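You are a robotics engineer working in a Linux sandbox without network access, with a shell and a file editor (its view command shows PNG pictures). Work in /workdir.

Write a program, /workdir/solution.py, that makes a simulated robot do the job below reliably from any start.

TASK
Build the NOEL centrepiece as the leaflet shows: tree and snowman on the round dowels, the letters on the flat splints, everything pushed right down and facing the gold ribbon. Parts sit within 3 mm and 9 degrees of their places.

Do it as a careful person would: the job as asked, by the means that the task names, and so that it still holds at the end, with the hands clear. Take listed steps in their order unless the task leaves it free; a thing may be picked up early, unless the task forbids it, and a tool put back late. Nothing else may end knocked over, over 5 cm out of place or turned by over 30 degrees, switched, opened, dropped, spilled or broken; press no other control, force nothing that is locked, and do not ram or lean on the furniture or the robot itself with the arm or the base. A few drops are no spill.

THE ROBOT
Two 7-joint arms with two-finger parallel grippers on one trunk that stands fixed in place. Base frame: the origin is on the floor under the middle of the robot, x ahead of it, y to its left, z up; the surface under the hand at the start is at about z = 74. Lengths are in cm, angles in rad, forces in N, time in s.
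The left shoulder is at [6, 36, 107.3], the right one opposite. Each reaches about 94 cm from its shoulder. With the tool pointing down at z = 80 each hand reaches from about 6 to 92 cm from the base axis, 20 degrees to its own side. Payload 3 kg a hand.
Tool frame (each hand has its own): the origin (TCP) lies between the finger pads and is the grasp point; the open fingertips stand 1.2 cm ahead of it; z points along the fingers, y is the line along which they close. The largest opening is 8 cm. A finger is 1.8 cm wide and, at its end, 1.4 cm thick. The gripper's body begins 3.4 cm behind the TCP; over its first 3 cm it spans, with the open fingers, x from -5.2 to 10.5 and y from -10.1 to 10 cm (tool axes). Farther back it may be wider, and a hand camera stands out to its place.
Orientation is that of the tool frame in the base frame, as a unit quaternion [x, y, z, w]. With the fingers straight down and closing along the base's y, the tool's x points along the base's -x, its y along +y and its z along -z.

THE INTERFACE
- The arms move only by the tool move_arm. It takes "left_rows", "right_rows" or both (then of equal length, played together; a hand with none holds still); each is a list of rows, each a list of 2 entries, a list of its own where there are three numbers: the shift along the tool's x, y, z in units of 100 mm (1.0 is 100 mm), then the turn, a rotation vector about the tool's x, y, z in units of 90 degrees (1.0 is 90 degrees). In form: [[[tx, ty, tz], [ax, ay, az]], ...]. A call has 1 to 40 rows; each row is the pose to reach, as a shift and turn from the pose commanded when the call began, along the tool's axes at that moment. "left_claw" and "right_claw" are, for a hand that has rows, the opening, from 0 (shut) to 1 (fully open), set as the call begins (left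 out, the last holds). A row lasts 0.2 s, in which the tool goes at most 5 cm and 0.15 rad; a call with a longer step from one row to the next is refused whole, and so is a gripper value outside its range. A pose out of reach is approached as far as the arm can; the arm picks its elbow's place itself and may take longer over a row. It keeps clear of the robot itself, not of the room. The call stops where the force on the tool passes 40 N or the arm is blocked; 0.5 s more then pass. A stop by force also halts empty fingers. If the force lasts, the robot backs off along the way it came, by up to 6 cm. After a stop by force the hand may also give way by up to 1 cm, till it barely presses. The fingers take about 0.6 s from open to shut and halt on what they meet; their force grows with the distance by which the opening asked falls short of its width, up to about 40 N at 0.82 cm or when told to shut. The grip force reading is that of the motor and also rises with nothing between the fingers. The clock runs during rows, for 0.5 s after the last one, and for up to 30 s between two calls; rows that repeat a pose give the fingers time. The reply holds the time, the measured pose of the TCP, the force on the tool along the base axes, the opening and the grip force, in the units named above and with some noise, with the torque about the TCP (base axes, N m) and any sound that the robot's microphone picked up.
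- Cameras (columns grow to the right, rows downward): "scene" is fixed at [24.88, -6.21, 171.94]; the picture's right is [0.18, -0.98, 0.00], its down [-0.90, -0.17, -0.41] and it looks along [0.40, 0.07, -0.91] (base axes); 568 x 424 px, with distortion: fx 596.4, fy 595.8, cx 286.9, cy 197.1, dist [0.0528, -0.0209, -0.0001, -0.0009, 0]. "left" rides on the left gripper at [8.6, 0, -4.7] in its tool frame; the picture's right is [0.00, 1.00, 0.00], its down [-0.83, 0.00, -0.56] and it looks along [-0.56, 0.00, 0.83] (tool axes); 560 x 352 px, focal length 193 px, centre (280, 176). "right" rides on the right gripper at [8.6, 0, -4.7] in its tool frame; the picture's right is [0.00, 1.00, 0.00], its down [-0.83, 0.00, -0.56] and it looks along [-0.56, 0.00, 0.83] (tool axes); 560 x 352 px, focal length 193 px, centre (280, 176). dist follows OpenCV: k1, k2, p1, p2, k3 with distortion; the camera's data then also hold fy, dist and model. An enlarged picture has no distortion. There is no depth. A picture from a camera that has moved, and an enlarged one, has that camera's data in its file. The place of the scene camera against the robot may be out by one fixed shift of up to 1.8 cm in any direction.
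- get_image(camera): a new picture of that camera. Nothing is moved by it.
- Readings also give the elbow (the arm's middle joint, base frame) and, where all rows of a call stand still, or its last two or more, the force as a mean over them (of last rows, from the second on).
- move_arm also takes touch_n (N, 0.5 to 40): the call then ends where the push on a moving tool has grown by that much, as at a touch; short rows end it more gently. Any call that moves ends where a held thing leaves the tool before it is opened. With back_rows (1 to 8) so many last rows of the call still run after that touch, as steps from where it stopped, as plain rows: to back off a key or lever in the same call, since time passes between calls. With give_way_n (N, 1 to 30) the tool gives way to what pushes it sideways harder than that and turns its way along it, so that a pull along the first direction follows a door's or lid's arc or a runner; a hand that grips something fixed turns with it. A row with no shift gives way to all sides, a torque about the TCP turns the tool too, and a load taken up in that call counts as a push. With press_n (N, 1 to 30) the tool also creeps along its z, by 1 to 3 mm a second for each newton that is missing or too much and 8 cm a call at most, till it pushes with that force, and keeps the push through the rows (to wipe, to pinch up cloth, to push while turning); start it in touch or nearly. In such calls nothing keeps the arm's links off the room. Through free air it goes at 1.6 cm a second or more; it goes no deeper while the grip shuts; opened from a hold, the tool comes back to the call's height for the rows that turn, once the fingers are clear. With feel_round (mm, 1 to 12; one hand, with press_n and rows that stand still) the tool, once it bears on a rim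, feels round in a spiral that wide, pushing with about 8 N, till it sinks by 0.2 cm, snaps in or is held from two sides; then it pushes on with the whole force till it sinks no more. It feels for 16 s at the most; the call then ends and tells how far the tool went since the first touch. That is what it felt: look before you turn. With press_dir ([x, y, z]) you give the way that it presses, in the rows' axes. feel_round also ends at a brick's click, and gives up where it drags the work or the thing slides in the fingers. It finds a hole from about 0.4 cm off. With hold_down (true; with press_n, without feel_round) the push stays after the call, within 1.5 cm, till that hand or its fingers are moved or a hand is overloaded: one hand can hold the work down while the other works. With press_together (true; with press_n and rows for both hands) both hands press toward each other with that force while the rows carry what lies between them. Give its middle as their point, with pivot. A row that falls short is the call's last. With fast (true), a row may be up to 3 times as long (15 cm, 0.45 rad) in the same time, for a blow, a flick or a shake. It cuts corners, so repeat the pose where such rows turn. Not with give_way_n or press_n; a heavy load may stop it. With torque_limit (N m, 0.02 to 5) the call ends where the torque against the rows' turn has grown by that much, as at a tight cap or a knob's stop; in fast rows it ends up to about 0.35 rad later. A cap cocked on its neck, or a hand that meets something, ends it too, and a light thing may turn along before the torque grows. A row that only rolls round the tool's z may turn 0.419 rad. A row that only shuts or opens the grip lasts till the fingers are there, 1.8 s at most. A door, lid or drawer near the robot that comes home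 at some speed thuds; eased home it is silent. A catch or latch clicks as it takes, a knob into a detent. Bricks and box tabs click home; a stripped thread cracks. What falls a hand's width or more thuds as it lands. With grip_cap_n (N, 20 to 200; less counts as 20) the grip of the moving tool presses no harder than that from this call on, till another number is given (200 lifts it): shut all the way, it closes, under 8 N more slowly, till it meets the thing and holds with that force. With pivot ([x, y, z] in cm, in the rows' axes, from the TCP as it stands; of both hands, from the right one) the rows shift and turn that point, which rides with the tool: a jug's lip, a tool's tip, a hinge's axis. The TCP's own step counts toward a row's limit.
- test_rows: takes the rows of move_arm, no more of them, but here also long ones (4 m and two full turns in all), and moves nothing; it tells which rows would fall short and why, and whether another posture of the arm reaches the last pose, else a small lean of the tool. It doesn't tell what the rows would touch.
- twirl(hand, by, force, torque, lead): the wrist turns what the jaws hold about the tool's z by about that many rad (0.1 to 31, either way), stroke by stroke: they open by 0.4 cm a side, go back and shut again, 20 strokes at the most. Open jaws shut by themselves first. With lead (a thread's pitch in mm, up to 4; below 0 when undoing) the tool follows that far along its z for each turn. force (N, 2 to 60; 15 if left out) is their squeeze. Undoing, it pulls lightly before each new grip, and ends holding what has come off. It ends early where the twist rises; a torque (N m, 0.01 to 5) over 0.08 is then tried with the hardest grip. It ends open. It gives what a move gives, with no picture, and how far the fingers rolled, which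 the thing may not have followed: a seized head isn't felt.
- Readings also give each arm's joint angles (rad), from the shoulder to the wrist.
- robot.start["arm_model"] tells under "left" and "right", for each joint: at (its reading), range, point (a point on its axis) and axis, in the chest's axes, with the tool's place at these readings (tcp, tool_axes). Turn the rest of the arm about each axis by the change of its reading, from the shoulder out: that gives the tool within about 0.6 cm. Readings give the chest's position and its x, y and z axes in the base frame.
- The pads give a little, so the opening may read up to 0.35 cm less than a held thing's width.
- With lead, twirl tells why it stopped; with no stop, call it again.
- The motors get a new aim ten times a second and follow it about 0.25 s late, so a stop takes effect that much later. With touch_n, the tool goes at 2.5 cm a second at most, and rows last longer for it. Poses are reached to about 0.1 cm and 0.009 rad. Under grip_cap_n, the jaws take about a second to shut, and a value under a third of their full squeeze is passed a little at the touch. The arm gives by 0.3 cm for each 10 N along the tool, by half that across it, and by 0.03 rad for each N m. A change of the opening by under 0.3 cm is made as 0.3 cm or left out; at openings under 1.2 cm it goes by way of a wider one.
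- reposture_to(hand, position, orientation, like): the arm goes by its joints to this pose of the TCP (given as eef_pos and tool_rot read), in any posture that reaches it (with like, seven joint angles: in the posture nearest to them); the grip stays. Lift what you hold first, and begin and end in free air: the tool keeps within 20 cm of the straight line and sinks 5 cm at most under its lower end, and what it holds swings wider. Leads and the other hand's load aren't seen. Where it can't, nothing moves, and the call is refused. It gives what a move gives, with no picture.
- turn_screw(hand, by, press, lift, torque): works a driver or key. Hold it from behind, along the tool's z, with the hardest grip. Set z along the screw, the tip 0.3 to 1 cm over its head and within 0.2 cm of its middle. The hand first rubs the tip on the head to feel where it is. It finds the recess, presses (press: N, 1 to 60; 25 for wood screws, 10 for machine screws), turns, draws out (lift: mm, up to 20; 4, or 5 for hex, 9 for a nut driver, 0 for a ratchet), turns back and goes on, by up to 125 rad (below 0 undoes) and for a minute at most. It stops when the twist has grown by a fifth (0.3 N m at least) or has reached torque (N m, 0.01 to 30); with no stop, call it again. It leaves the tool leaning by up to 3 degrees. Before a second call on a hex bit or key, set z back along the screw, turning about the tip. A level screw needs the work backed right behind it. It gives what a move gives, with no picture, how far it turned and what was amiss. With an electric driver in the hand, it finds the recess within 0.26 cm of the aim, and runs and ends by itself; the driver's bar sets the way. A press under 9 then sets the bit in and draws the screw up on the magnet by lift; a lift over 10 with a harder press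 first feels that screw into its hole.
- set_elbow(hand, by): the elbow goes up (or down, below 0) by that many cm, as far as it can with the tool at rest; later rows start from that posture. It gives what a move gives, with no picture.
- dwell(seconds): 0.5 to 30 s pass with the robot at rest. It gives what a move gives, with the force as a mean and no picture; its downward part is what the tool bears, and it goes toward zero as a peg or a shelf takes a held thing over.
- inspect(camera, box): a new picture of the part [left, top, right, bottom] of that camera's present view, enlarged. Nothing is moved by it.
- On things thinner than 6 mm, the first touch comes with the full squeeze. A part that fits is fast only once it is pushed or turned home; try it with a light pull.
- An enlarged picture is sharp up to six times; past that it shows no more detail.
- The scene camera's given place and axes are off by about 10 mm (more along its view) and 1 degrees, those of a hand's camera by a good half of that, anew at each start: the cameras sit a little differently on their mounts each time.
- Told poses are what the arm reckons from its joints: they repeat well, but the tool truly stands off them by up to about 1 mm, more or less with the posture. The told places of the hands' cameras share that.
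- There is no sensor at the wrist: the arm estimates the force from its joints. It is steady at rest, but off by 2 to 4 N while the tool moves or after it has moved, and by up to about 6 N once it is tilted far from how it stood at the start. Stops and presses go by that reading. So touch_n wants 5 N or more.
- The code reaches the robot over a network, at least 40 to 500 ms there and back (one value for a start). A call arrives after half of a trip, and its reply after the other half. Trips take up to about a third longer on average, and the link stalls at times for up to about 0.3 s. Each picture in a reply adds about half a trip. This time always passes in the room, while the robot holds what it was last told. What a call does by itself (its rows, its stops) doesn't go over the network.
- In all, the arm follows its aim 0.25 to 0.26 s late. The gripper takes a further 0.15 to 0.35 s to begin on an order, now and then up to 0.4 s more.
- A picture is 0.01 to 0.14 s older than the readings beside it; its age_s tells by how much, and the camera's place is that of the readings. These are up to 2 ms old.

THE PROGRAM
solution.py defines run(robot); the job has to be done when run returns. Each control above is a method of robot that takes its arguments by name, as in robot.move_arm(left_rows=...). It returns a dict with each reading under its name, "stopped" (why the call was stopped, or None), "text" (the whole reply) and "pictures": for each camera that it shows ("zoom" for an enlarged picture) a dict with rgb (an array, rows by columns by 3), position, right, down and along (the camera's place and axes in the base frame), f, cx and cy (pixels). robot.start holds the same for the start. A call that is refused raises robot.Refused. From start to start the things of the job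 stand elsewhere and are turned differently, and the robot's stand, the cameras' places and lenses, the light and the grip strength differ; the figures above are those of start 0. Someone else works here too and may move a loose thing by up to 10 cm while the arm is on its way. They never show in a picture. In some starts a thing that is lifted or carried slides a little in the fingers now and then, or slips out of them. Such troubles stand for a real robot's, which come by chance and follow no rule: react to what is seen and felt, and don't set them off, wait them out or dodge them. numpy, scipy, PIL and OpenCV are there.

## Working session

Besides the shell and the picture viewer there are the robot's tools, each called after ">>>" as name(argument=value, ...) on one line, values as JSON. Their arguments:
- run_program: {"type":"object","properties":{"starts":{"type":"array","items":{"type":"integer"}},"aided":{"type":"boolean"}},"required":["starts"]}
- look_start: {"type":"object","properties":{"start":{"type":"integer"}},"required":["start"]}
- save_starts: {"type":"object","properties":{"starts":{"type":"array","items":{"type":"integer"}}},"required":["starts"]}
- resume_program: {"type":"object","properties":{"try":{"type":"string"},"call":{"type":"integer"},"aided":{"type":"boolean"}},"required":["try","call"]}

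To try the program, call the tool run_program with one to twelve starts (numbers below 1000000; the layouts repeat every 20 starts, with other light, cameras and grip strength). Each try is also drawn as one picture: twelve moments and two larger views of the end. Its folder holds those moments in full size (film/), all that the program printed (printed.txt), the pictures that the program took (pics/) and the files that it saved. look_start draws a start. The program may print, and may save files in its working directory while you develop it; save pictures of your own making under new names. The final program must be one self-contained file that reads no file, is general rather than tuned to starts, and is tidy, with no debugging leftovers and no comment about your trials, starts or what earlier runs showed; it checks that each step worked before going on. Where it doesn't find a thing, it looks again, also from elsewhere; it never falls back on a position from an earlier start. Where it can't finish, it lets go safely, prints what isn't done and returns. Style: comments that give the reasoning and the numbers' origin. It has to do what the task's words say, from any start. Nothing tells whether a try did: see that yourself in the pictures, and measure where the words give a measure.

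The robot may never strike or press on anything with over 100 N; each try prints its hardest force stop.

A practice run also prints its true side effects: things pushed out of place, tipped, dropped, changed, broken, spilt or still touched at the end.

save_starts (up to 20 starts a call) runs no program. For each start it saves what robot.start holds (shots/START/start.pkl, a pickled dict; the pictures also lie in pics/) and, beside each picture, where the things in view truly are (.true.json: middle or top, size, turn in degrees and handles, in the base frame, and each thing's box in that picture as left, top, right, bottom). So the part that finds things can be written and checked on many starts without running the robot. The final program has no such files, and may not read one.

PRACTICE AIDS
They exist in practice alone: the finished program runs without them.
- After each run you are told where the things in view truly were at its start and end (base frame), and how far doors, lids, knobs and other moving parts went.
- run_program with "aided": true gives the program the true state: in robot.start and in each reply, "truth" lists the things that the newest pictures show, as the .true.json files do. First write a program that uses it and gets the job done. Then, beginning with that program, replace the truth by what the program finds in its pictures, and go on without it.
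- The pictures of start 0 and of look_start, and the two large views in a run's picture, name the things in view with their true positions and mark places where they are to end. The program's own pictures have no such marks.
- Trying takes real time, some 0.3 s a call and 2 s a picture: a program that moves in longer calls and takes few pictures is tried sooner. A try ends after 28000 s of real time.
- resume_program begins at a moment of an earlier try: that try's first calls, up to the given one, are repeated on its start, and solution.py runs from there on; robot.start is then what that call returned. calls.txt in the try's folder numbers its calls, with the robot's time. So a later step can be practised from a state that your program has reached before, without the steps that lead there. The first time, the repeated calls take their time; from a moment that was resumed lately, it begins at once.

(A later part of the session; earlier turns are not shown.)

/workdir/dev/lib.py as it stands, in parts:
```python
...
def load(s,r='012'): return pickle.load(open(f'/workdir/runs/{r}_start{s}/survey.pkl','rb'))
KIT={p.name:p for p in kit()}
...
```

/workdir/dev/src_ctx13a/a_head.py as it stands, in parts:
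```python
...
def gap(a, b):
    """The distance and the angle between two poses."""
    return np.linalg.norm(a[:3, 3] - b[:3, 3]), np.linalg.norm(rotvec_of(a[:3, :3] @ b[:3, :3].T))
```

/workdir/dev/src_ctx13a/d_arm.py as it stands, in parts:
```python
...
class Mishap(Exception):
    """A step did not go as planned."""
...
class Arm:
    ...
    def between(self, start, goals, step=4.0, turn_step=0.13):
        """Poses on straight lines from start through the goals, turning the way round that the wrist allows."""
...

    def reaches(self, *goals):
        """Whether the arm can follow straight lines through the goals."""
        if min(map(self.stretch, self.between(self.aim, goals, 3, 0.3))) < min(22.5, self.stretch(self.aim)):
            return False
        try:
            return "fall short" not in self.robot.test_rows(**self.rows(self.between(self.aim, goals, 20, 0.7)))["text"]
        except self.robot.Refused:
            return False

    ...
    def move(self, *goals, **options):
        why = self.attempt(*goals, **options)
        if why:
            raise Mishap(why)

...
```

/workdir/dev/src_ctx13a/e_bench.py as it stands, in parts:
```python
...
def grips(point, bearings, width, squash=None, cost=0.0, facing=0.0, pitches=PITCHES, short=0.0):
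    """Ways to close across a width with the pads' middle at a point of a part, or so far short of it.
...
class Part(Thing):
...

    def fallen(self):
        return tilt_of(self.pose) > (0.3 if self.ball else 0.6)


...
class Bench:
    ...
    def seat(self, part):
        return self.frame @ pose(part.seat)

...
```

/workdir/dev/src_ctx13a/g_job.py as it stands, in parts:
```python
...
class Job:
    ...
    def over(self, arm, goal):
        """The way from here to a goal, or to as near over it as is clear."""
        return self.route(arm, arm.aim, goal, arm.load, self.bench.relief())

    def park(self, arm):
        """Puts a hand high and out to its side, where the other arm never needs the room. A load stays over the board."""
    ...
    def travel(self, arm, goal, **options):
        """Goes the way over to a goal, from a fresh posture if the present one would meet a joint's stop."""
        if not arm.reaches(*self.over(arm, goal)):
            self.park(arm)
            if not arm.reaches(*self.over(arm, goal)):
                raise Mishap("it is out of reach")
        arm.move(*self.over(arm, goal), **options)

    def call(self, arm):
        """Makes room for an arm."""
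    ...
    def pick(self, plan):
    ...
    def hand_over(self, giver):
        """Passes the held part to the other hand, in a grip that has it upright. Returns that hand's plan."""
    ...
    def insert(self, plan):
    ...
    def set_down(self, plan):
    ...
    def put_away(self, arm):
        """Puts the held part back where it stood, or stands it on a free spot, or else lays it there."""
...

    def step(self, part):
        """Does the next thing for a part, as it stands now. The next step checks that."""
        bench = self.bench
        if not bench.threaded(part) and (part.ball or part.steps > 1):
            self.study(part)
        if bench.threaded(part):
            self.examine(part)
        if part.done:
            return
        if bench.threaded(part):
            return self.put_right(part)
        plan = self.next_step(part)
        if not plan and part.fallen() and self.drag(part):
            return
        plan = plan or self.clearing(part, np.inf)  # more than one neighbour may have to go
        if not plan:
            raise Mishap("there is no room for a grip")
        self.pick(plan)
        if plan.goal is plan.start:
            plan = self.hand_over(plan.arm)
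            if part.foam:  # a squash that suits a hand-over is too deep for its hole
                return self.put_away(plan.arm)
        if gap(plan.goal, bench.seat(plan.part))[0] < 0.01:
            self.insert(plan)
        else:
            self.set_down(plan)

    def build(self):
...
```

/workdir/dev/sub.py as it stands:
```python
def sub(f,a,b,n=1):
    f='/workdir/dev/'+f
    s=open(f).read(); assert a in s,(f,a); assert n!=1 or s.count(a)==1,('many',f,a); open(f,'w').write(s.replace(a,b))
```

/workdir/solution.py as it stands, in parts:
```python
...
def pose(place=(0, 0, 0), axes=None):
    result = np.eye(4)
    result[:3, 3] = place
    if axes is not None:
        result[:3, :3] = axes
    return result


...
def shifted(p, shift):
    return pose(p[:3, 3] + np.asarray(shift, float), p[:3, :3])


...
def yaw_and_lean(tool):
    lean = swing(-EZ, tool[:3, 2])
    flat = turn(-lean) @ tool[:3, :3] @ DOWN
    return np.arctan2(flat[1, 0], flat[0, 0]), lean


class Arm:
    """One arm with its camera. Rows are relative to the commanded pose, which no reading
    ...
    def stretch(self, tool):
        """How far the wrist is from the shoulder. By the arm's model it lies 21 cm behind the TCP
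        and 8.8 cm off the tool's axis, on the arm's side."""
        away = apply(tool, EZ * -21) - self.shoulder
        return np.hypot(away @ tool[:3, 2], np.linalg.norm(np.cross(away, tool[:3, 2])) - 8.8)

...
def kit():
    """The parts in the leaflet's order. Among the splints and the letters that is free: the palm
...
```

```bash
cd /workdir/dev; cat > t.py <<'E'
import lib, numpy as np
from lib import *
import solution as S
class A: pass
a=S.Arm.__new__(S.Arm); a.side=-1; a.shoulder=np.array([6,-36,107.3])
parts=S.kit(); L=[p for p in parts if p.name=='the L'][0]
for X in ((42.2,-19.1),(37.2,-14.1),(37.2,-9.1),(37.2,-4.1),(37.2,-19.1)):
  for g in L.grips:
    t=S.pose((*X,77.6))@g.tool
    y,l=S.yaw_and_lean(t)
    if abs(y)<0.1 and l[1]<-0.3: print(X,'lean',np.degrees(l).round(),[round(a.stretch(S.shifted(t,S.EZ*h)),1) for h in (0,5.1,7,10,14)])
E
head -20 lib.py; python3 t.py; grep -h "PICK the L" ../runs/05[12]_start*/log.txt | cut -c12-150 | uniq | head -40
```

```text
import sys,glob,pickle
G={}
for f in sorted(glob.glob('/workdir/dev/src/*.py')): exec(compile(open(f).read(),f,'exec'),globals())
np.set_printoptions(precision=3,suppress=True,linewidth=200)
class FakeArm:
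    def __init__(s,mount,width=8,gains=None): s.mount=mount; s.width=width; s.load=None; s.gains=np.ones(3) if gains is None else gains
def mkview(d,mount,gains=None):
    cam=d['tool']@MOUNT
    return View(dict(position=cam[:3,3],right=cam[:3,0],down=cam[:3,1],along=cam[:3,2],f=d['f'],cx=d['middle'][0],cy=d['middle'][1],rgb=d['rgb']),FakeArm(mount,d['opening'],gains))
STARTS=(0,2,4,7,10,11,15,19)
def load(s,r='012'): return pickle.load(open(f'/workdir/runs/{r}_start{s}/survey.pkl','rb'))
KIT={p.name:p for p in kit()}
def view_of(d):
    rgb=cv2.imdecode(d['jpg'],1)
    v=View.__new__(View); v.tool,v.camera,v.f,v.middle,v.rgb,v.opening,v.gains=d['tool'],d['camera'],d['f'],d['middle'],rgb,d['opening'],d['gains']
    v.height,v.width=rgb.shape[:2]; v.maps={}
    v.load=d['load'] and Load(KIT[d['load'][0]],None,d['load'][1])
    return v
def ov(f):
    d=pickle.load(open(f,'rb')); b=Bench(d['frame']); T={t.name:t for t in b.things}
(42.2, -19.1) lean [  0. -24.   0.] [np.float64(26.0), np.float64(25.0), np.float64(24.8), np.float64(24.9), np.float64(25.5)]
(42.2, -19.1) lean [  0. -36.   0.] [np.float64(24.7), np.float64(23.0), np.float64(22.6), np.float64(22.2), np.float64(22.3)]
(42.2, -19.1) lean [  0. -48.   0.] [np.float64(24.4), np.float64(22.1), np.float64(21.4), np.float64(20.7), np.float64(20.2)]
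(42.2, -19.1) lean [  0. -58.   0.] [np.float64(24.3), np.float64(21.9), np.float64(21.2), np.float64(20.2), np.float64(19.3)]
(42.2, -19.1) lean [  0. -24.   0.] [np.float64(26.9), np.float64(25.4), np.float64(25.0), np.float64(24.8), np.float64(25.0)]
(42.2, -19.1) lean [  0. -36.   0.] [np.float64(25.9), np.float64(23.7), np.float64(23.2), np.float64(22.5), np.float64(22.2)]
(42.2, -19.1) lean [  0. -48.   0.] [np.float64(25.7), np.float64(23.2), np.float64(22.4), np.float64(21.3), np.float64(20.4)]
(42.2, -19.1) lean [  0. -58.   0.] [np.float64(25.7), np.float64(23.1), np.float64(22.2), np.float64(21.0), np.float64(19.8)]
(37.2, -14.1) lean [  0. -24.   0.] [np.float64(25.1), np.float64(24.1), np.float64(24.0), np.float64(24.1), np.float64(24.8)]
(37.2, -14.1) lean [  0. -36.   0.] [np.float64(23.9), np.float64(22.3), np.float64(22.0), np.float64(21.7), np.float64(22.0)]
(37.2, -14.1) lean [  0. -48.   0.] [np.float64(23.4), np.float64(21.4), np.float64(20.8), np.float64(20.2), np.float64(20.0)]
(37.2, -14.1) lean [  0. -58.   0.] [np.float64(23.5), np.float64(21.2), np.float64(20.5), np.float64(19.7), np.float64(19.0)]
(37.2, -14.1) lean [  0. -24.   0.] [np.float64(26.0), np.float64(24.5), np.float64(24.2), np.float64(24.0), np.float64(24.3)]
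(37.2, -14.1) lean [  0. -36.   0.] [np.float64(25.0), np.float64(23.0), np.float64(22.5), np.float64(21.9), np.float64(21.7)]
(37.2, -14.1) lean [  0. -48.   0.] [np.float64(24.7), np.float64(22.3), np.float64(21.6), np.float64(20.7), np.float64(20.1)]
(37.2, -14.1) lean [  0. -58.   0.] [np.float64(24.8), np.float64(22.3), np.float64(21.5), np.float64(20.4), np.float64(19.4)]
(37.2, -9.1) lean [  0. -24.   0.] [np.float64(28.6), np.float64(27.7), np.float64(27.7), np.float64(27.8), np.float64(28.5)]
(37.2, -9.1) lean [  0. -36.   0.] [np.float64(27.3), np.float64(26.0), np.float64(25.8), np.float64(25.6), np.float64(25.9)]
(37.2, -9.1) lean [  0. -48.   0.] [np.float64(26.8), np.float64(25.1), np.float64(24.7), np.float64(24.2), np.float64(24.1)]
(37.2, -9.1) lean [  0. -58.   0.] [np.float64(26.9), np.float64(24.9), np.float64(24.3), np.float64(23.6), np.float64(23.1)]
(37.2, -9.1) lean [  0. -24.   0.] [np.float64(29.3), np.float64(28.1), np.float64(27.8), np.float64(27.7), np.float64(28.0)]
(37.2, -9.1) lean [  0. -36.   0.] [np.float64(28.3), np.float64(26.6), np.float64(26.2), np.float64(25.7), np.float64(25.7)]
(37.2, -9.1) lean [  0. -48.   0.] [np.float64(28.0), np.float64(25.9), np.float64(25.3), np.float64(24.6), np.float64(24.1)]
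(37.2, -9.1) lean [  0. -58.   0.] [np.float64(28.1), np.float64(25.8), np.float64(25.1), np.float64(24.2), np.float64(23.4)]
(37.2, -4.1) lean [  0. -24.   0.] [np.float64(32.4), np.float64(31.7), np.float64(31.6), np.float64(31.8), np.float64(32.4)]
(37.2, -4.1) lean [  0. -36.   0.] [np.float64(31.2), np.float64(30.1), np.float64(29.9), np.float64(29.8), np.float64(30.1)]
(37.2, -4.1) lean [  0. -48.   0.] [np.float64(30.7), np.float64(29.2), np.float64(28.8), np.float64(28.5), np.float64(28.4)]
(37.2, -4.1) lean [  0. -58.   0.] [np.float64(30.7), np.float64(29.0), np.float64(28.5), np.float64(27.9), np.float64(27.5)]
(37.2, -4.1) lean [  0. -24.   0.] [np.float64(33.0), np.float64(32.0), np.float64(31.7), np.float64(31.6), np.float64(31.9)]
(37.2, -4.1) lean [  0. -36.   0.] [np.float64(32.0), np.float64(30.5), np.float64(30.2), np.float64(29.9), np.float64(29.8)]
(37.2, -4.1) lean [  0. -48.   0.] [np.float64(31.6), np.float64(29.9), np.float64(29.4), np.float64(28.8), np.float64(28.4)]
(37.2, -4.1) lean [  0. -58.   0.] [np.float64(31.8), np.float64(29.8), np.float64(29.2), np.float64(28.4), np.float64(27.7)]
(37.2, -19.1) lean [  0. -24.   0.] [np.float64(22.1), np.float64(20.9), np.float64(20.7), np.float64(20.8), np.float64(21.6)]
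(37.2, -19.1) lean [  0. -36.   0.] [np.float64(21.0), np.float64(19.0), np.float64(18.6), np.float64(18.2), np.float64(18.5)]
(37.2, -19.1) lean [  0. -48.   0.] [np.float64(20.7), np.float64(18.3), np.float64(17.6), np.float64(16.8), np.float64(16.3)]
(37.2, -19.1) lean [  0. -58.   0.] [np.float64(20.7), np.float64(18.1), np.float64(17.3), np.float64(16.3), np.float64(15.4)]
(37.2, -19.1) lean [  0. -24.   0.] [np.float64(23.1), np.float64(21.3), np.float64(21.0), np.float64(20.7), np.float64(21.0)]
(37.2, -19.1) lean [  0. -36.   0.] [np.float64(22.3), np.float64(19.9), np.float64(19.2), np.float64(18.5), np.float64(18.2)]
(37.2, -19.1) lean [  0. -48.   0.] [np.float64(22.2), np.float64(19.4), np.float64(18.6), np.float64(17.4), np.float64(16.5)]
(37.2, -19.1) lean [  0. -58.   0.] [np.float64(22.2), np.float64(19.4), np.float64(18.4), np.float64(17.2), np.float64(15.9)]
PICK the L right cost 0.92 w 2.0 open 3.4 at [0.  1.4 5.6] from [ 49.7 -25.1  77.9] yaw 90 to [ 37.8 -24.   74.8] yaw 45 lean [ 0. -0.] ris
PICK the L's splint left cost 2.24 w 0.8 open 2.2 at [0. 0. 3.] from [44.3 26.8 76.4] yaw -180 to [ 47.1 -14.   75.5] yaw -0 lean [ -0. -24
PICK the L right cost 1.59 w 2.0 open 3.4 at [0.  1.4 5.6] from [ 51.  -23.   77.9] yaw 36 to [ 54.8 -25.9  74.8] yaw -45 lean [ 0. -0.] ri
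PICK the L right cost 1.38 w 1.6 open 3.0 at [0.  1.4 5.2] from [ 54.8 -25.9  78. ] yaw 45 to [ 47.1 -14.   77.6] yaw -0 lean [ -0. -12.] r
PICK the L's splint left cost 2.14 w 0.8 open 2.2 at [0. 0. 3.] from [39.3 24.1 76.5] yaw 180 to [42.2 -9.  75.5] yaw 0 lean [  0. -24.] ri
PICK the L right cost 1.36 w 1.6 open 3.0 at [0.  1.4 5.2] from [ 48.2 -24.   77.9] yaw -28 to [42.2 -9.  77.6] yaw 0 lean [  0. -12.] rise
PICK the L right cost 0.96 w 2.0 open 3.4 at [0.  1.4 5.6] from [ 53.  -25.1  77.9] yaw 37 to [ 48.8 -23.   74.9] yaw 90 lean [ 0. -0.] ris
PICK the L's splint right cost 2.14 w 0.8 open 2.2 at [0. 0. 3.] from [39.3 18.9 76.4] yaw 0 to [ 42.2 -14.1  75.6] yaw 0 lean [  0. -24.] 
PICK the L right cost 0.97 w 2.0 open 3.4 at [0.  1.4 5.6] from [ 48.8 -22.7  78. ] yaw 90 to [ 53.8 -26.   74.9] yaw 135 lean [ 0. -0.] ri
PICK the L right cost 1.33 w 1.6 open 3.0 at [0.  1.4 5.2] from [ 53.9 -26.   78. ] yaw 46 to [ 42.2 -14.1  77.7] yaw 0 lean [  0. -12.] ri
PICK the L's splint left cost 2.06 w 0.8 open 2.2 at [0. 0. 3.] from [34.3 31.8 76.3] yaw 180 to [37.2 -9.1 75.5] yaw 0 lean [  0. -24.] ri
PICK the L right cost 1.32 w 1.6 open 3.0 at [0.  1.4 5.2] from [ 42.3 -21.8  77.9] yaw 36 to [37.2 -9.1 77.6] yaw -180 lean [  0. -12.] ri
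PICK the L right cost 1.32 w 1.6 open 3.0 at [0.  1.4 5.2] from [ 42.2 -21.8  78. ] yaw 36 to [37.2 -9.1 77.6] yaw -180 lean [  0. -12.] ri
PICK the L's splint left cost 2.25 w 0.8 open 2.2 at [0. 0. 3.] from [54.4 26.8 76.5] yaw 0 to [ 57.2 -14.1  75.6] yaw -0 lean [ -0. -24.] 
PICK the L right cost 1.67 w 1.6 open 3.0 at [0.  1.4 5.2] from [ 68.7 -27.   78. ] yaw 109 to [ 57.2 -14.1  77.7] yaw 180 lean [ -0. -12.]
PICK the L's splint left cost 2.08 w 0.8 open 2.2 at [0. 0. 3.] from [34.3 36.9 76.4] yaw 180 to [37.2 -4.1 75.5] yaw -0 lean [ -0. -24.] r
PICK the L right cost 1.41 w 1.6 open 3.0 at [0.  1.4 5.2] from [ 46.  -14.5  77.9] yaw 68 to [37.2 -4.1 77.6] yaw 180 lean [ -0. -12.] ris
PICK the L's splint left cost 2.20 w 0.8 open 2.2 at [0. 0. 3.] from [39.2 14.1 76.5] yaw 0 to [ 42.1 -19.   75.6] yaw -0 lean [ -0. -24.] 
PICK the L right cost 1.31 w 1.6 open 3.0 at [0.  1.4 5.2] from [ 53.8 -34.2  78. ] yaw 74 to [ 42.1 -19.   77.7] yaw -0 lean [ -0. -12.] r
PICK the L's splint left cost 2.17 w 0.8 open 2.2 at [0. 0. 3.] from [54.4 36.8 76.3] yaw 0 to [57.2 -4.1 75.5] yaw -0 lean [ -0. -24.] ris
PICK the L right cost 2.10 w 1.6 open 3.0 at [0.  1.4 5.2] from [ 63.  -18.6  78. ] yaw 65 to [57.2 -4.1 77.6] yaw 180 lean [ -0. -24.] ris
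PICK the L's splint left cost 2.22 w 0.8 open 2.2 at [0. 0. 3.] from [39.3 21.9 76.4] yaw -179 to [ 42.2 -19.1  75.5] yaw -0 lean [ -0. -24
PICK the L right cost 3.02 w 1.6 open 3.0 at [0.  1.4 5.2] from [ 50.9 -27.9  77.9] yaw -178 to [ 42.2 -19.1  77.6] yaw -0 lean [ -0. -36.]
PICK the L right cost 3.02 w 1.6 open 3.0 at [0.  1.4 5.2] from [ 51.  -27.8  77.9] yaw -178 to [ 42.2 -19.1  77.6] yaw -0 lean [ -0. -36.]
PICK the L right cost 3.02 w 1.6 open 3.0 at [0.  1.4 5.2] from [ 51.1 -27.7  77.9] yaw -178 to [ 42.2 -19.1  77.6] yaw -0 lean [ -0. -36.]
PICK the L right cost 3.03 w 1.6 open 3.0 at [0.  1.4 5.2] from [ 51.1 -27.5  77.9] yaw -178 to [ 42.2 -19.1  77.6] yaw -0 lean [ -0. -36.]
PICK the L right cost 3.03 w 1.6 open 3.0 at [0.  1.4 5.2] from [ 51.2 -27.4  78. ] yaw -178 to [ 42.2 -19.1  77.6] yaw -0 lean [ -0. -36.]
PICK the L right cost 3.03 w 1.6 open 3.0 at [0.  1.4 5.2] from [ 51.3 -27.3  77.9] yaw -179 to [ 42.2 -19.1  77.6] yaw -0 lean [ -0. -36.]
PICK the L right cost 3.03 w 1.6 open 3.0 at [0.  1.4 5.2] from [ 51.3 -27.2  77.9] yaw -178 to [ 42.2 -19.1  77.6] yaw -0 lean [ -0. -36.]
PICK the L right cost 3.03 w 1.6 open 3.0 at [0.  1.4 5.2] from [ 51.3 -27.   77.9] yaw -179 to [ 42.2 -19.1  77.6] yaw -0 lean [ -0. -36.]
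PICK the L right cost 3.03 w 1.6 open 3.0 at [0.  1.4 5.2] from [ 51.3 -26.9  77.9] yaw -179 to [ 42.2 -19.1  77.6] yaw -0 lean [ -0. -36.]
PICK the L right cost 3.03 w 1.6 open 3.0 at [0.  1.4 5.2] from [ 51.4 -26.7  77.9] yaw -179 to [ 42.2 -19.1  77.6] yaw -0 lean [ -0. -36.]
PICK the L right cost 3.03 w 1.6 open 3.0 at [0.  1.4 5.2] from [ 51.4 -26.6  77.9] yaw -179 to [ 42.2 -19.1  77.6] yaw -0 lean [ -0. -36.]
PICK the L right cost 3.03 w 1.6 open 3.0 at [0.  1.4 5.2] from [ 51.4 -26.5  77.9] yaw -179 to [ 42.2 -19.1  77.6] yaw -0 lean [ -0. -36.]
PICK the L right cost 3.03 w 1.6 open 3.0 at [0.  1.4 5.2] from [ 51.4 -26.4  77.9] yaw -179 to [ 42.2 -19.1  77.6] yaw -0 lean [ -0. -36.]
PICK the L's splint left cost 2.05 w 0.8 open 2.2 at [0. 0. 3.] from [34.4 31.8 76.4] yaw -179 to [37.2 -9.1 75.6] yaw 0 lean [  0. -24.] r
PICK the L right cost 1.89 w 1.6 open 3.0 at [0.  1.4 5.2] from [ 42.8 -21.3  78. ] yaw -31 to [37.2 -9.1 77.7] yaw 0 lean [  0. -12.] rise
PICK the L's splint left cost 2.23 w 0.8 open 2.2 at [0. 0. 3.] from [39.3 21.8 76.3] yaw -179 to [ 42.2 -19.1  75.5] yaw 0 lean [  0. -24.
PICK the L right cost 1.35 w 1.6 open 3.0 at [0.  1.4 5.2] from [ 51.8 -30.3  77.9] yaw 87 to [ 42.2 -19.1  77.6] yaw -180 lean [  0. -12.]
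PICK the L's splint left cost 2.14 w 0.8 open 2.2 at [0. 0. 3.] from [34.3 19.1 76.4] yaw -180 to [ 37.2 -14.1  75.6] yaw 0 lean [  0. -24.
```

```bash
cd /workdir/dev; cat > e.py <<'E'
from sub import sub
sub('src/d_arm.py','''    def reaches(self, *goals):
        """Whether the arm can follow straight lines through the goals."""
        if min(map(self.stretch, self.between(self.aim, goals, 3, 0.3))) < min(22.5, self.stretch(self.aim)):''',
'''    def reaches(self, *goals, least_stretch=22.5):
        """Whether the arm can follow straight lines through the goals."""
        if min(map(self.stretch, self.between(self.aim, goals, 3, 0.3))) < min(least_stretch, self.stretch(self.aim)):''')
sub('src/g_job.py','''        """Goes the way over to a goal, from a fresh posture if the present one would meet a joint's stop."""
        if not arm.reaches(*self.over(arm, goal)):
            self.park(arm)
            if not arm.reaches(*self.over(arm, goal)):
                raise Mishap("it is out of reach")
        arm.move(*self.over(arm, goal), **options)
''','''        """Goes the way over to a goal, from a fresh posture if the present one would meet a joint's stop.
        The way is never quite the planned one, so it may use half of the plan's margin to a shut elbow."""
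        for _ in ("as it is", "afresh"):
            if arm.reaches(*self.over(arm, goal), least_stretch=21.75):
                return arm.move(*self.over(arm, goal), **options)
            self.park(arm)
        raise Mishap("it is out of reach")
''')
sub('src/e_bench.py','''    def fallen(self):''','''    def doubt(self, grip):
        """Makes all grips dearer that are turned like one that came to grief, so that a fault doesn't repeat itself."""
        self.grips, self.spares = ([other._replace(cost=other.cost + 0.4 * (gap(other.tool, grip.tool)[1] < 0.1))
                                    for other in group] for group in (self.grips, self.spares))

    def fallen(self):''')
sub('src/g_job.py','''        self.pick(plan)
        if plan.goal is plan.start:
            plan = self.hand_over(plan.arm)
            if part.foam:  # a squash that suits a hand-over is too deep for its hole
                return self.put_away(plan.arm)
        if gap(plan.goal, bench.seat(plan.part))[0] < 0.01:
            self.insert(plan)
        else:
            self.set_down(plan)
''','''        try:
            self.carry_out(plan)
        except Mishap:
            plan.part.doubt(plan.grip)
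            raise
''')
sub('src/g_job.py','''    def step(self, part):''','''    def carry_out(self, plan):
        self.pick(plan)
        if plan.goal is plan.start:
            plan = self.hand_over(plan.arm)
            if plan.part.foam:  # a squash that suits a hand-over is too deep for its hole
                return self.put_away(plan.arm)
        if gap(plan.goal, self.bench.seat(plan.part))[0] < 0.01:
            self.insert(plan)
        else:
            self.set_down(plan)

    def step(self, part):''')
E
python3 e.py; ./build.sh hook_log.py; echo "/workdir/runs/052_start84/state_15.pkl" > resume.txt; python3 - <<'E'
import time,lib
from lib import *
p=lib.KIT['the body']; print(len(p.grips),len(p.spares)); t=time.time(); p.doubt(p.grips[0]); print(time.time()-t)
import pickle; print(pickle.load(open('/workdir/runs/052_start84/state_15.pkl','rb'))['call'])
E
sed -n 1010,1016p ../runs/052_start84/calls.txt | cut -c1-150
```

```text
280 3072
0.11163067817687988
1013
1010 1266.9 s inspect
1011 1267.2 s test_rows
1012 1268.7 s move_arm
1013 1268.9 s inspect
1014 1270.1 s test_rows
1015 1270.4 s test_rows
1016 1277.9 s move_arm
```

>>> resume_program(try="runs/052_start84", call=1013)

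```text
start 84: the program ran to its end; ended at 1792 s after 422 calls; force stops 0; side effects: none; picture: runs/053_start84/film.png
truly, at the start (base frame, cm): round bamboo dowel middle [59.1, 18.9, 80.4], turned -90.0 degrees; round bamboo dowel middle [59.1, 15.0, 80.4], turned -90.0 degrees; flat bamboo splint middle [39.3, 21.8, 76.5], turned -90.0 degrees; flat bamboo splint middle [39.3, 19.2, 76.5], turned -90.0 degrees; flat bamboo splint middle [39.3, 16.6, 76.5], turned -90.0 degrees; flat bamboo splint middle [39.3, 14.0, 76.5], turned -90.0 degrees; largest green tree tier middle [50.8, 9.0, 75.9], turned -90.0 degrees; large green tree tier middle [34.9, 27.8, 75.9], turned 79.0 degrees; small green tree tier middle [33.3, -0.6, 75.7], turned -169.0 degrees; smallest green tree tier middle [42.8, 8.8, 75.9], turned -90.0 degrees; gold tree star middle [62.3, 13.7, 77.1], turned 97.0 degrees; snowman body middle [68.3, -35.5, 76.2], turned -165.0 degrees; snowman head middle [54.7, -34.7, 76.6], turned -124.0 degrees; black snowman hat middle [60.2, -46.2, 75.9], turned 101.0 degrees; red letter n middle [49.2, -43.6, 78.0], turned 164.0 degrees; red letter o middle [43.5, -29.1, 78.0], turned -63.0 degrees
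truly, at the end (base frame, cm): round bamboo dowel middle [48.5, -2.8, 81.0], turned -118.0 degrees; round bamboo dowel middle [48.5, -17.2, 81.0], turned -130.0 degrees; largest green tree tier middle [48.4, -2.9, 78.7], turned -105.0 degrees; large green tree tier middle [48.4, -2.9, 80.7], turned -58.0 degrees; small green tree tier middle [48.4, -2.9, 82.7], turned -56.0 degrees; smallest green tree tier middle [48.4, -2.9, 84.7], turned -90.0 degrees; gold tree star middle [48.4, -2.8, 87.9], turned 90.0 degrees; snowman body middle [48.5, -17.2, 79.9], turned -90.0 degrees; snowman head middle [47.9, -17.2, 83.9], turned -90.0 degrees; black snowman hat middle [48.5, -17.2, 86.7], turned 135.0 degrees; red letter n middle [42.3, -1.2, 80.8], turned -90.0 degrees; red letter o middle [42.3, -7.5, 80.8], turned -90.0 degrees; red letter e middle [42.3, -13.5, 80.8], turned -90.0 degrees; red letter l middle [42.3, -19.2, 80.8], turned -90.0 degrees
the E: it is not in the hand
The centrepiece is built.
```

```bash
cd /workdir; cut -c1-230 runs/053_start84/log.txt | head -120
```

```text
1013     0 == BUILD 15 the L
1014     0 PICK the L right cost 3.02 w 1.6 open 3.0 at [0.  1.4 5.2] from [ 50.9 -27.9  77.9] yaw -178 to [ 42.2 -19.1  77.6] yaw -0 lean [ -0. -36.] rise 0.00 q [ 0.5  -0.03  0.24  2.53  0.02  0.64  0.72]
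1018  1278    refit the L True [1] sc 0.98 seen 29 d [ 0.04 -0.07  0.07] r [ 0.1 -0.2  0.1] n1
1021  1283    refit the L True [2] sc 0.99 seen 24 d [-0.06 -0.01 -0.02] r [0.  0.4 0.1] n1
1030  1295    close 1.45 True 1.46 2.3
1031  1295    hand w 1.46 N 2.3 rel [0.02 0.16 0.03] [ 0.2 -0.1  0. ] [3] sc 0.96 seen 23 n 1 z 80.32 F [-0.3  2.9  1.1]
1034  1299    hand w 1.46 N 1.8 rel [0.03 0.16 0.01] [ 0.  -0.3 -0.2] [4] sc 0.96 seen 23 n 1 z 83.59 F [0.7 2.  0.5]
1040  1311    sight [0.26 0.   0.05] [5] sc 0.97 seen 4 d [0.18 0.11 0.02] r [ 0.   0.1 -0.3] n1
1043  1314    hand w 1.43 N 1.2 rel [0.05 0.19 0.12] [-0.1  0.4 -0.3] [6] sc 0.94 seen 24 n 1 z 94.65 F [ 0.7 -0.7 -1.9]
1045  1321    hand w 1.46 N 1.6 rel [0.05 0.15 0.13] [0.2 0.1 0.1] [7] sc 0.97 seen 23 n 1 z 85.58 F [ 0.3  1.2 -0.5]
1049  1327    hand w 1.33 N 37.8 rel [0.02 0.05 0.11] [ 0.3  0.7 -0. ] [8] sc 0.97 seen 22 n 3 z 83.88 F [ 0.5 -2.1 -2.4]
1049  1327    sink 0.55 True foot [-0.   -0.14  0.11]
1050  1328    STOP row 4 (right hand): the force on the tool changed by as much as was asked [] [42.37, -17.8, 83.69] [-0.2, 0.6, -0.4]
1051  1330    STOP row 5 (right hand): the force on the tool changed by as much as was asked [] [42.37, -17.81, 83.66] [-0.1, 0.2, 2.3]
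1052  1330    hand w 1.33 N 38.0 rel [0.03 0.05 0.1 ] [ 0.7  0.4 -0.1] [9] sc 0.98 seen 22 n 3 z 83.71 F [-0.1  0.2  2.3]
1052  1330    sink 1.1 True foot [ 0.03 -0.16  0.65]
1052  1330    let go w 1.33 38.0 F [-0.1  0.2  2.3] foot [ 0.03 -0.16  0.55]
1058  1343    untwist right [-0.12 -0.63 -0.29  2.26 -0.17  1.5  -0.34]
1067  1351   examine the L (array([ 0.22, -0.04, -0.04]), 'yaw -0.2 tilt 0.3') [10] sc 0.96 seen 64
1067  1351 == BUILD 16 the O
1068  1351 PICK the O right cost 0.86 w 2.0 open 3.4 at [ 0.  -0.8  5.6] from [ 43.6 -29.1  77.9] yaw 117 to [42.2 -7.4 77.6] yaw 90 lean [12. -0.] rise 0.00 q [ 0.14 -0.23  0.24  2.83  0.11  0.54  0.29]
1072  1358    refit the O True [11] sc 0.99 seen 22 d [0.   0.   0.07] r [-0.1 -0.2  0.1] n1
1075  1362    refit the O True [12] sc 0.99 seen 17 d [-0.04 -0.   -0.02] r [ 0.2  0.  -0. ] n1
1076  1364    STOP row 2 (right hand): the held thing left the tool [] [43.91, -29.91, 80.64] [0.8, 0.1, 0.3]
1085  1376    close 1.85 True 2.01 6.7
1086  1376    hand w 2.01 N 6.7 rel [ 0.09  0.05 -0.02] [0.1 0.3 0. ] [13] sc 0.98 seen 16 n 1 z 80.73 F [0.9 0.  0.3]
1089  1379    hand w 2.01 N 6.8 rel [ 0.08  0.04 -0.01] [0.1 0.2 0.2] [14] sc 0.99 seen 16 n 1 z 83.77 F [ 0.8  0.2 -0.4]
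1098  1387    sight [ 0.15  0.05 -0.01] [15] sc 0.81 seen 10 d [-0.06  0.01 -0.02] r [-0.2  0.1  0.6] n1
1101  1389    hand w 2.01 N 6.5 rel [0.07 0.04 0.02] [0.2 0.4 0.2] [16] sc 0.99 seen 16 n 1 z 96.13 F [-1.   0.7  0.2]
1103  1394    hand w 2.01 N 6.7 rel [0.07 0.04 0.01] [0.2 0.5 0.2] [17] sc 0.99 seen 16 n 1 z 85.81 F [ 0.8  2.  -1.4]
1107  1400    hand w 2.01 N 6.9 rel [ 0.17  0.05 -0.1 ] [ 0.2 -0.1  0.1] [18] sc 0.97 seen 16 n 3 z 84.11 F [0.3 0.9 0.2]
1107  1400    sink 0.55 True foot [ 0.06 -0.02  0.12]
1108  1402    STOP row 4 (right hand): the held thing left the tool [] [42.48, -8.18, 83.46] [-0.7, 2.1, 2.2]
1111  1404    hand w 1.87 N 2.2 rel [ 0.03  0.04 -0.02] [ 0.  -0.1  0.3] [19] sc 0.99 seen 15 n 3 z 83.46 F [-0.2  0.3  1.1]
1111  1404    sink 1.1 True foot [ 0.06 -0.04  0.06]
1111  1404    let go w 1.87 2.2 F [-0.2  0.3  1.1] foot [ 0.06 -0.04 -0.04]
1124  1418   examine the O (array([ 0.28, -0.03, -0.05]), 'yaw 0.2 tilt 0.2') [20] sc 0.96 seen 87
1124  1418 == BUILD 17 the E
1127  1418 PICK the E right cost 1.08 w 2.0 open 3.4 at [0.  0.  5.6] from [ 35.9 -46.1  77.8] yaw 28 to [ 37.9 -44.   74.8] yaw 90 lean [-12.  -0.] rise 0.00 q [ 0.6  -0.13  0.03  2.65 -0.    0.62  0.63]
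1131  1428    refit the E True [21] sc 0.99 seen 15 d [0.08 0.01 0.05] r [-0.1  0.1  0. ] n1
1134  1432    refit the E True [22] sc 0.99 seen 26 d [0.01 0.02 0.01] r [-0.1 -0.1  0. ] n1
1144  1446    close 1.85 True 1.84 2.2
1145  1446    hand w 1.84 N 2.2 rel [0.04 0.05 0.06] [ 0.2 -0.3 -0.1] [23] sc 0.99 seen 21 n 1 z 80.71 F [0.7 2.  0.2]
1150  1454    hand w 1.87 N 0.0   n 0 z 83.69 F [ 1.   0.5 -1.1]
1150  1454   MISHAP in_hand it is not in the hand
1150  1454   MISHAP pick it is not in the hand
1150  1454   MISHAP pick it is not in the hand
1150  1454   MISHAP step it is not in the hand
1186  1493 find: missing [] found [('the E', [35.9, -46.1, 77.8], 0)] cpu 6
1198  1521   study the E (array([ 35.9, -46.1,  77.9]), 'up', array([0., 0., 1.]), 'yaw 118') [25] sc 0.94 seen 149 d [-0.03  0.01  0.1 ] r [-0.1 -0.1  0.1] n5
1200  1521 PICK the E right cost 1.19 w 2.0 open 3.4 at [0.  0.  5.6] from [ 35.9 -46.1  77.9] yaw 28 to [ 37.9 -44.   74.8] yaw 135 lean [ 0. -0.] rise 0.00 q [ 0.26 -0.13 -0.55  2.85 -0.07  0.76  1.19]
1204  1531    refit the E True [26] sc 0.99 seen 24 d [0.03 0.04 0.01] r [-0.2 -0.   0.1] n1
1207  1536    refit the E True [27] sc 0.98 seen 26 d [ 0.05  0.02 -0.02] r [-0.1  0.1 -0. ] n1
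1216  1548    close 1.85 True 1.94 2.1
1217  1548    hand w 1.94 N 2.1 rel [-0.04  0.05  0.04] [ 0.1  0.3 -0. ] [28] sc 0.98 seen 24 n 1 z 80.75 F [ 0.8 -0.9 -0.4]
1220  1552    hand w 1.94 N 4.3 rel [-0.05  0.05  0.05] [ 0.2  0.3 -0. ] [29] sc 0.97 seen 24 n 1 z 83.77 F [ 0.5  0.5 -1.2]
1225  1558    hand w 1.9 N 2.0 rel [-0.03  0.05  0.11] [ 0.1 -0.4 -0.1] [30] sc 0.96 seen 24 n 1 z 82.30 F [1.  0.1 0.4]
1227  1562    let go w 1.9 2.0 F [ 0.  -0.3  1.2] foot [ 0.04 -0.03  0.08]
1245  1593   study the E (array([ 37.9, -44. ,  77.9]), 'up', array([0., 0., 1.]), 'yaw -135') [31] sc 0.93 seen 159 d [-0.03  0.01  0.01] r [-0.1 -0.   0.3] n5
1246  1593 PICK the E right cost 0.90 w 2.0 open 3.4 at [0.  0.  5.6] from [ 37.9 -44.   77.9] yaw -45 to [ 42.2 -13.4  77.6] yaw 90 lean [-12.   0.] rise 0.00 q [ 0.33 -0.23 -0.61  2.96 -0.35  0.39  1.46]
1250  1597    refit the E True [32] sc 0.88 seen 21 d [ 0.04 -0.02  0.  ] r [-0.1  0.2  0.1] n1
1253  1602    refit the E True [33] sc 0.94 seen 30 d [ 0.04  0.02 -0.04] r [-0.   0.1 -0. ] n1
1262  1614    close 1.85 True 1.87 1.9
1263  1614    hand w 1.87 N 1.9 rel [ 0.04  0.05 -0.02] [ 0.2  0.1 -0.1] [34] sc 0.93 seen 28 n 1 z 80.64 F [ 0.3 -0.1  0.7]
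1266  1618    hand w 1.84 N 0.7 rel [0.02 0.05 0.07] [ 0.2  0.1 -0. ] [35] sc 0.94 seen 28 n 1 z 83.71 F [1.2 0.3 0. ]
1275  1629    sight [ 0.15 -0.01  0.03] [36] sc 0.81 seen 8 d [ 0.15  0.07 -0.03] r [-0.1 -0.2  0.3] n1
1278  1631    hand w 1.94 N 4.0 rel [0.   0.05 0.32] [ 0.2 -0.6  0. ] [37] sc 0.94 seen 26 n 1 z 95.10 F [ 0.8  0.6 -0.6]
1280  1635    hand w 1.94 N 4.6 rel [0.   0.05 0.33] [ 0.2 -0.5 -0.1] [38] sc 0.96 seen 24 n 1 z 86.23 F [0.7 0.3 0.3]
1284  1641    hand w 1.94 N 4.3 rel [0.14 0.05 0.24] [ 0.2  0.7 -0. ] [39] sc 0.85 seen 21 n 50 z 84.42 F [0.3 1.2 0.3]
1284  1641    sink 0.55 True foot [-0.01 -0.26  0.11]
1287  1645    hand w 1.94 N 4.6 rel [-0.01  0.05  0.33] [ 0.2 -0.6 -0.1] [40] sc 0.84 seen 17 n 50 z 83.81 F [ 2.6 -0.8 -0.8]
1287  1645    sink 1.1 True foot [-0.    0.01  0.06]
1287  1645    let go w 1.94 4.6 F [ 2.6 -0.8 -0.8] foot [-0.    0.01 -0.04]
1300  1660   examine the E (array([ 0.24, -0.06, -0.03]), 'yaw -0.0 tilt 0.2') [41] sc 0.99 seen 85
1300  1660 == BUILD 2 the largest tier
1309  1668   examine the largest tier (array([ 0.19, -0.07,  0.02]), 'yaw -15.3 tilt 0.2') [42] sc 0.94 seen 44
1309  1668 == BUILD 3 the large tier
1318  1675   examine the large tier (array([ 0.2 , -0.06,  0.05]), 'yaw 76.8 tilt 0.2') [43] sc 0.87 seen 40
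1318  1675 == BUILD 4 the small tier
1327  1682   examine the small tier (array([ 0.2 , -0.05,  0.04]), 'yaw -55.5 tilt 0.1') [44] sc 0.86 seen 32
1327  1682 == BUILD 5 the smallest tier
1336  1689   examine the smallest tier (array([ 0.18, -0.02,  0.07]), 'yaw -148.0 tilt 0.3') [45] sc 0.75 seen 19
1336  1689 == BUILD 6 the star
1345  1696   examine the star (array([ 0.15, -0.03, -0.01]), 'yaw -0.4 tilt 0.3') [46] sc 0.77 seen 69
1345  1696 == BUILD 7 the body
1366  1721   examine the body (array([ 0.18, -0.04,  0.04]), 'yaw -0.1 tilt 0.7') [47] sc 0.84 seen 108
1366  1721 == BUILD 8 the head
1387  1748   examine the head (array([ 0.18, -0.03,  0.03]), 'yaw -0.1 tilt 0.7') [48] sc 0.87 seen 97
1387  1748 == BUILD 9 the hat
1396  1756   examine the hat (array([ 0.24, -0.02, -0.02]), 'yaw -180.0 tilt 0.6') [49] sc 0.90 seen 66
1396  1756 == BUILD 14 the N
1405  1764   examine the N (array([ 0.23,  0.02, -0.03]), 'yaw 0.2 tilt 0.2') [50] sc 0.97 seen 98
1405  1764 == BUILD 15 the L
1414  1771   examine the L (array([ 0.21, -0.07, -0.03]), 'yaw -0.2 tilt 0.2') [51] sc 0.96 seen 63
1414  1771 == BUILD 16 the O
1423  1778   examine the O (array([ 0.26, -0.03, -0.04]), 'yaw 0.2 tilt 0.2') [52] sc 0.95 seen 86
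1423  1778 == BUILD 17 the E
1432  1786   examine the E (array([ 0.22, -0.05, -0.04]), 'yaw -0.0 tilt 0.2') [53] sc 0.98 seen 87
1435  1792    untwist right [-0.12 -0.63 -0.29  2.26 -0.17  1.5  -0.34]
1435  1792 END cpu 34 real 315 MB 230 {'test_rows': (94, 20), 'move_arm': (152, 187), 'get_image': (5, 2), 'inspect': (117, 46), 'dwell': (52, 27), 'reposture_to': (2, 1)}
```

```bash
cd /workdir; for r in 052_start83 052_start86; do echo == $r; grep -B14 -A6 "MISHAP in_hand" runs/$r/log.txt | cut -c1-220; done
```

```text
== 052_start83
 458   647    hand w 0.97 N 20.5 rel [ 0.01 -0.02 -0.03] [-0.1  0.2  0. ] [65] sc 0.83 seen 14 n 3 z 89.04 F [-0.5 -1.9 -0.4]
 458   647    sink 0.8000000000000007 True foot [0.08 0.06 0.06]
 458   647    let go w 0.97 20.5 F [-0.5 -1.9 -0.4] foot [ 0.08  0.06 -0.04]
 471   664   examine the star (array([ 0.09,  0.07, -0.07]), 'yaw 179.4 tilt 0.2') [66] sc 0.78 seen 71
 471   664 == BUILD 7 the body
 474   671    untwist left [-0.12 -0.63 -0.28  2.26 -0.17  1.5  -0.34]
 486   691   study the body (array([75.5, -7.5, 77.2]), 'up', array([0., 0., 1.]), 'yaw -132') [67] sc 0.87 seen 88 d [0.08 0.05 0.02] r [ 3.5 -3.4  3.2] n1
 487   691 PICK the body right cost 2.42 w 5.0 open 6.4 at [-0.  -0.   2.2] from [75.5 -7.5 77.2] yaw -177 to [63.4 -2.3 77.6] yaw -45 lean [17. 17.] rise 2.86 q [ 0.88  1.06 -0.72  1.2   0.7   1.13  1.52]
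 492   704    refit the body True [68] sc 0.85 seen 20 d [ 0.03 -0.01  0.03] r [ 0.5 -1.2 -0.3] n1
 495   710    refit the body True [69] sc 0.75 seen 23 d [ 0.02 -0.01 -0.04] r [ 0.8  0.1 -0.3] n1
 501   719    close 4.00 True 4.03 1.5
 502   719    hand w 4.03 N 1.5 rel [0.02 0.02 0.02] [ 0.3 -0.3  0.9] [70] sc 0.63 seen 19 n 78 z 77.51 F [ 0.5 -2.1  1.1]
 503   723    STOP row 7 (right hand): the held thing left the tool [] [75.39, -7.51, 80.5] [3.3, 0.0, 0.7]
 508   730    hand w 4.03 N 0.0   n 0 z 80.50 F [ 3.3 -0.2  0.9]
 508   730   MISHAP in_hand it is not in the hand
 508   730   MISHAP pick it is not in the hand
 508   730   MISHAP pick it is not in the hand
 508   730   MISHAP step it is not in the hand
 542   768 find: missing [] found [('the body', [75.6, -7.5, 77.2], 0)] cpu 3
 554   795   study the body (array([75.6, -7.5, 77.2]), 'up', array([0., 0., 1.]), 'yaw -133') [72] sc 0.88 seen 88 d [-0.01  0.02  0.03] r [ 0.3 -0.8 -0.2] n1
 555   795 PICK the body right cost 2.43 w 5.0 open 6.4 at [-0.  -0.   2.2] from [75.6 -7.5 77.2] yaw -178 to [63.4 -2.3 77.6] yaw -45 lean [17. 17.] rise 2.86 q [ 0.79  1.02 -0.58  1.19  0.55  1.08  1.58]
== 052_start86
1027  1176    hand w 1.99 N 5.7 rel [0.  0.  0.1] [ 0.1  0.1 -0. ] [159] sc 0.98 seen 16 n 1 z 85.98 F [-0.3 -0.4  0.5]
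1031  1181    hand w 1.99 N 5.5 rel [0.01 0.   0.08] [ 0.   0.1 -0. ] [160] sc 0.99 seen 16 n 3 z 84.22 F [-0.1 -0.8  1.1]
1031  1181    sink 0.55 True foot [0.03 0.03 0.03]
1034  1184    hand w 1.99 N 6.2 rel [0.02 0.   0.08] [ 0.   0.2 -0.1] [161] sc 0.99 seen 16 n 3 z 83.57 F [ 0.4 -1.2  3.7]
1034  1184    sink 1.1 True foot [-0.03 -0.    0.11]
1034  1184    let go w 1.99 6.2 F [ 0.4 -1.2  3.7] foot [-0.03 -0.    0.01]
1047  1198   examine the O (array([-0.03, -0.08, -0.03]), 'yaw -179.8 tilt 0.1') [162] sc 0.94 seen 87
1047  1198 == BUILD 17 the E
1052  1203 PICK the E right cost 1.45 w 2.0 open 3.4 at [0.  0.  5.6] from [ 35.7 -38.7  77.9] yaw -91 to [ 38.  -39.   74.8] yaw -0 lean [ 0. 24.] rise 0.00 q [-0.07 -0.64 -0.33  2.26 -0.18  1.5  -0.32]
1056  1212    refit the E True [163] sc 0.92 seen 18 d [0.02 0.03 0.06] r [-0.1 -0.   0.2] n1
1059  1216    refit the E True [164] sc 0.96 seen 23 d [-0.03 -0.01 -0.02] r [ 0.2  0.1 -0.1] n1
1068  1227    close 1.85 True 1.89 0.8
1069  1227    hand w 1.89 N 0.8 rel [ 0.03 -0.01  0.06] [-0.1  0.2  0. ] [165] sc 0.97 seen 19 n 1 z 80.71 F [-0.2 -1.2  1. ]
1074  1234    hand w 1.8 N 0.1   n 0 z 83.69 F [-0.6 -0.7 -1.4]
1074  1234   MISHAP in_hand it is not in the hand
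1074  1234   MISHAP pick it is not in the hand
1074  1234   MISHAP pick it is not in the hand
1074  1234   MISHAP step it is not in the hand
1110  1271 find: missing [] found [('the E', [35.7, -38.7, 77.9], 0)] cpu 7
1122  1299   study the E (array([ 35.7, -38.6,  77.9]), 'up', array([-0., -0., -1.]), 'yaw 145') [167] sc 0.92 seen 118 d [0.01 0.04 0.03] r [-0.  0. -0.] n5
1123  1299 PICK the E right cost 0.71 w 4.5 open 5.9 at [-0.1  0.   0.5] from [ 35.7 -38.6  77.9] yaw -0 to [ 35.7 -38.6  81. ] yaw -0 lean [ 0. 15.] rise 0.00 q [ 0.17 -0.16 -0.2   2.88 -0.02  0.77  1.4 ]
```

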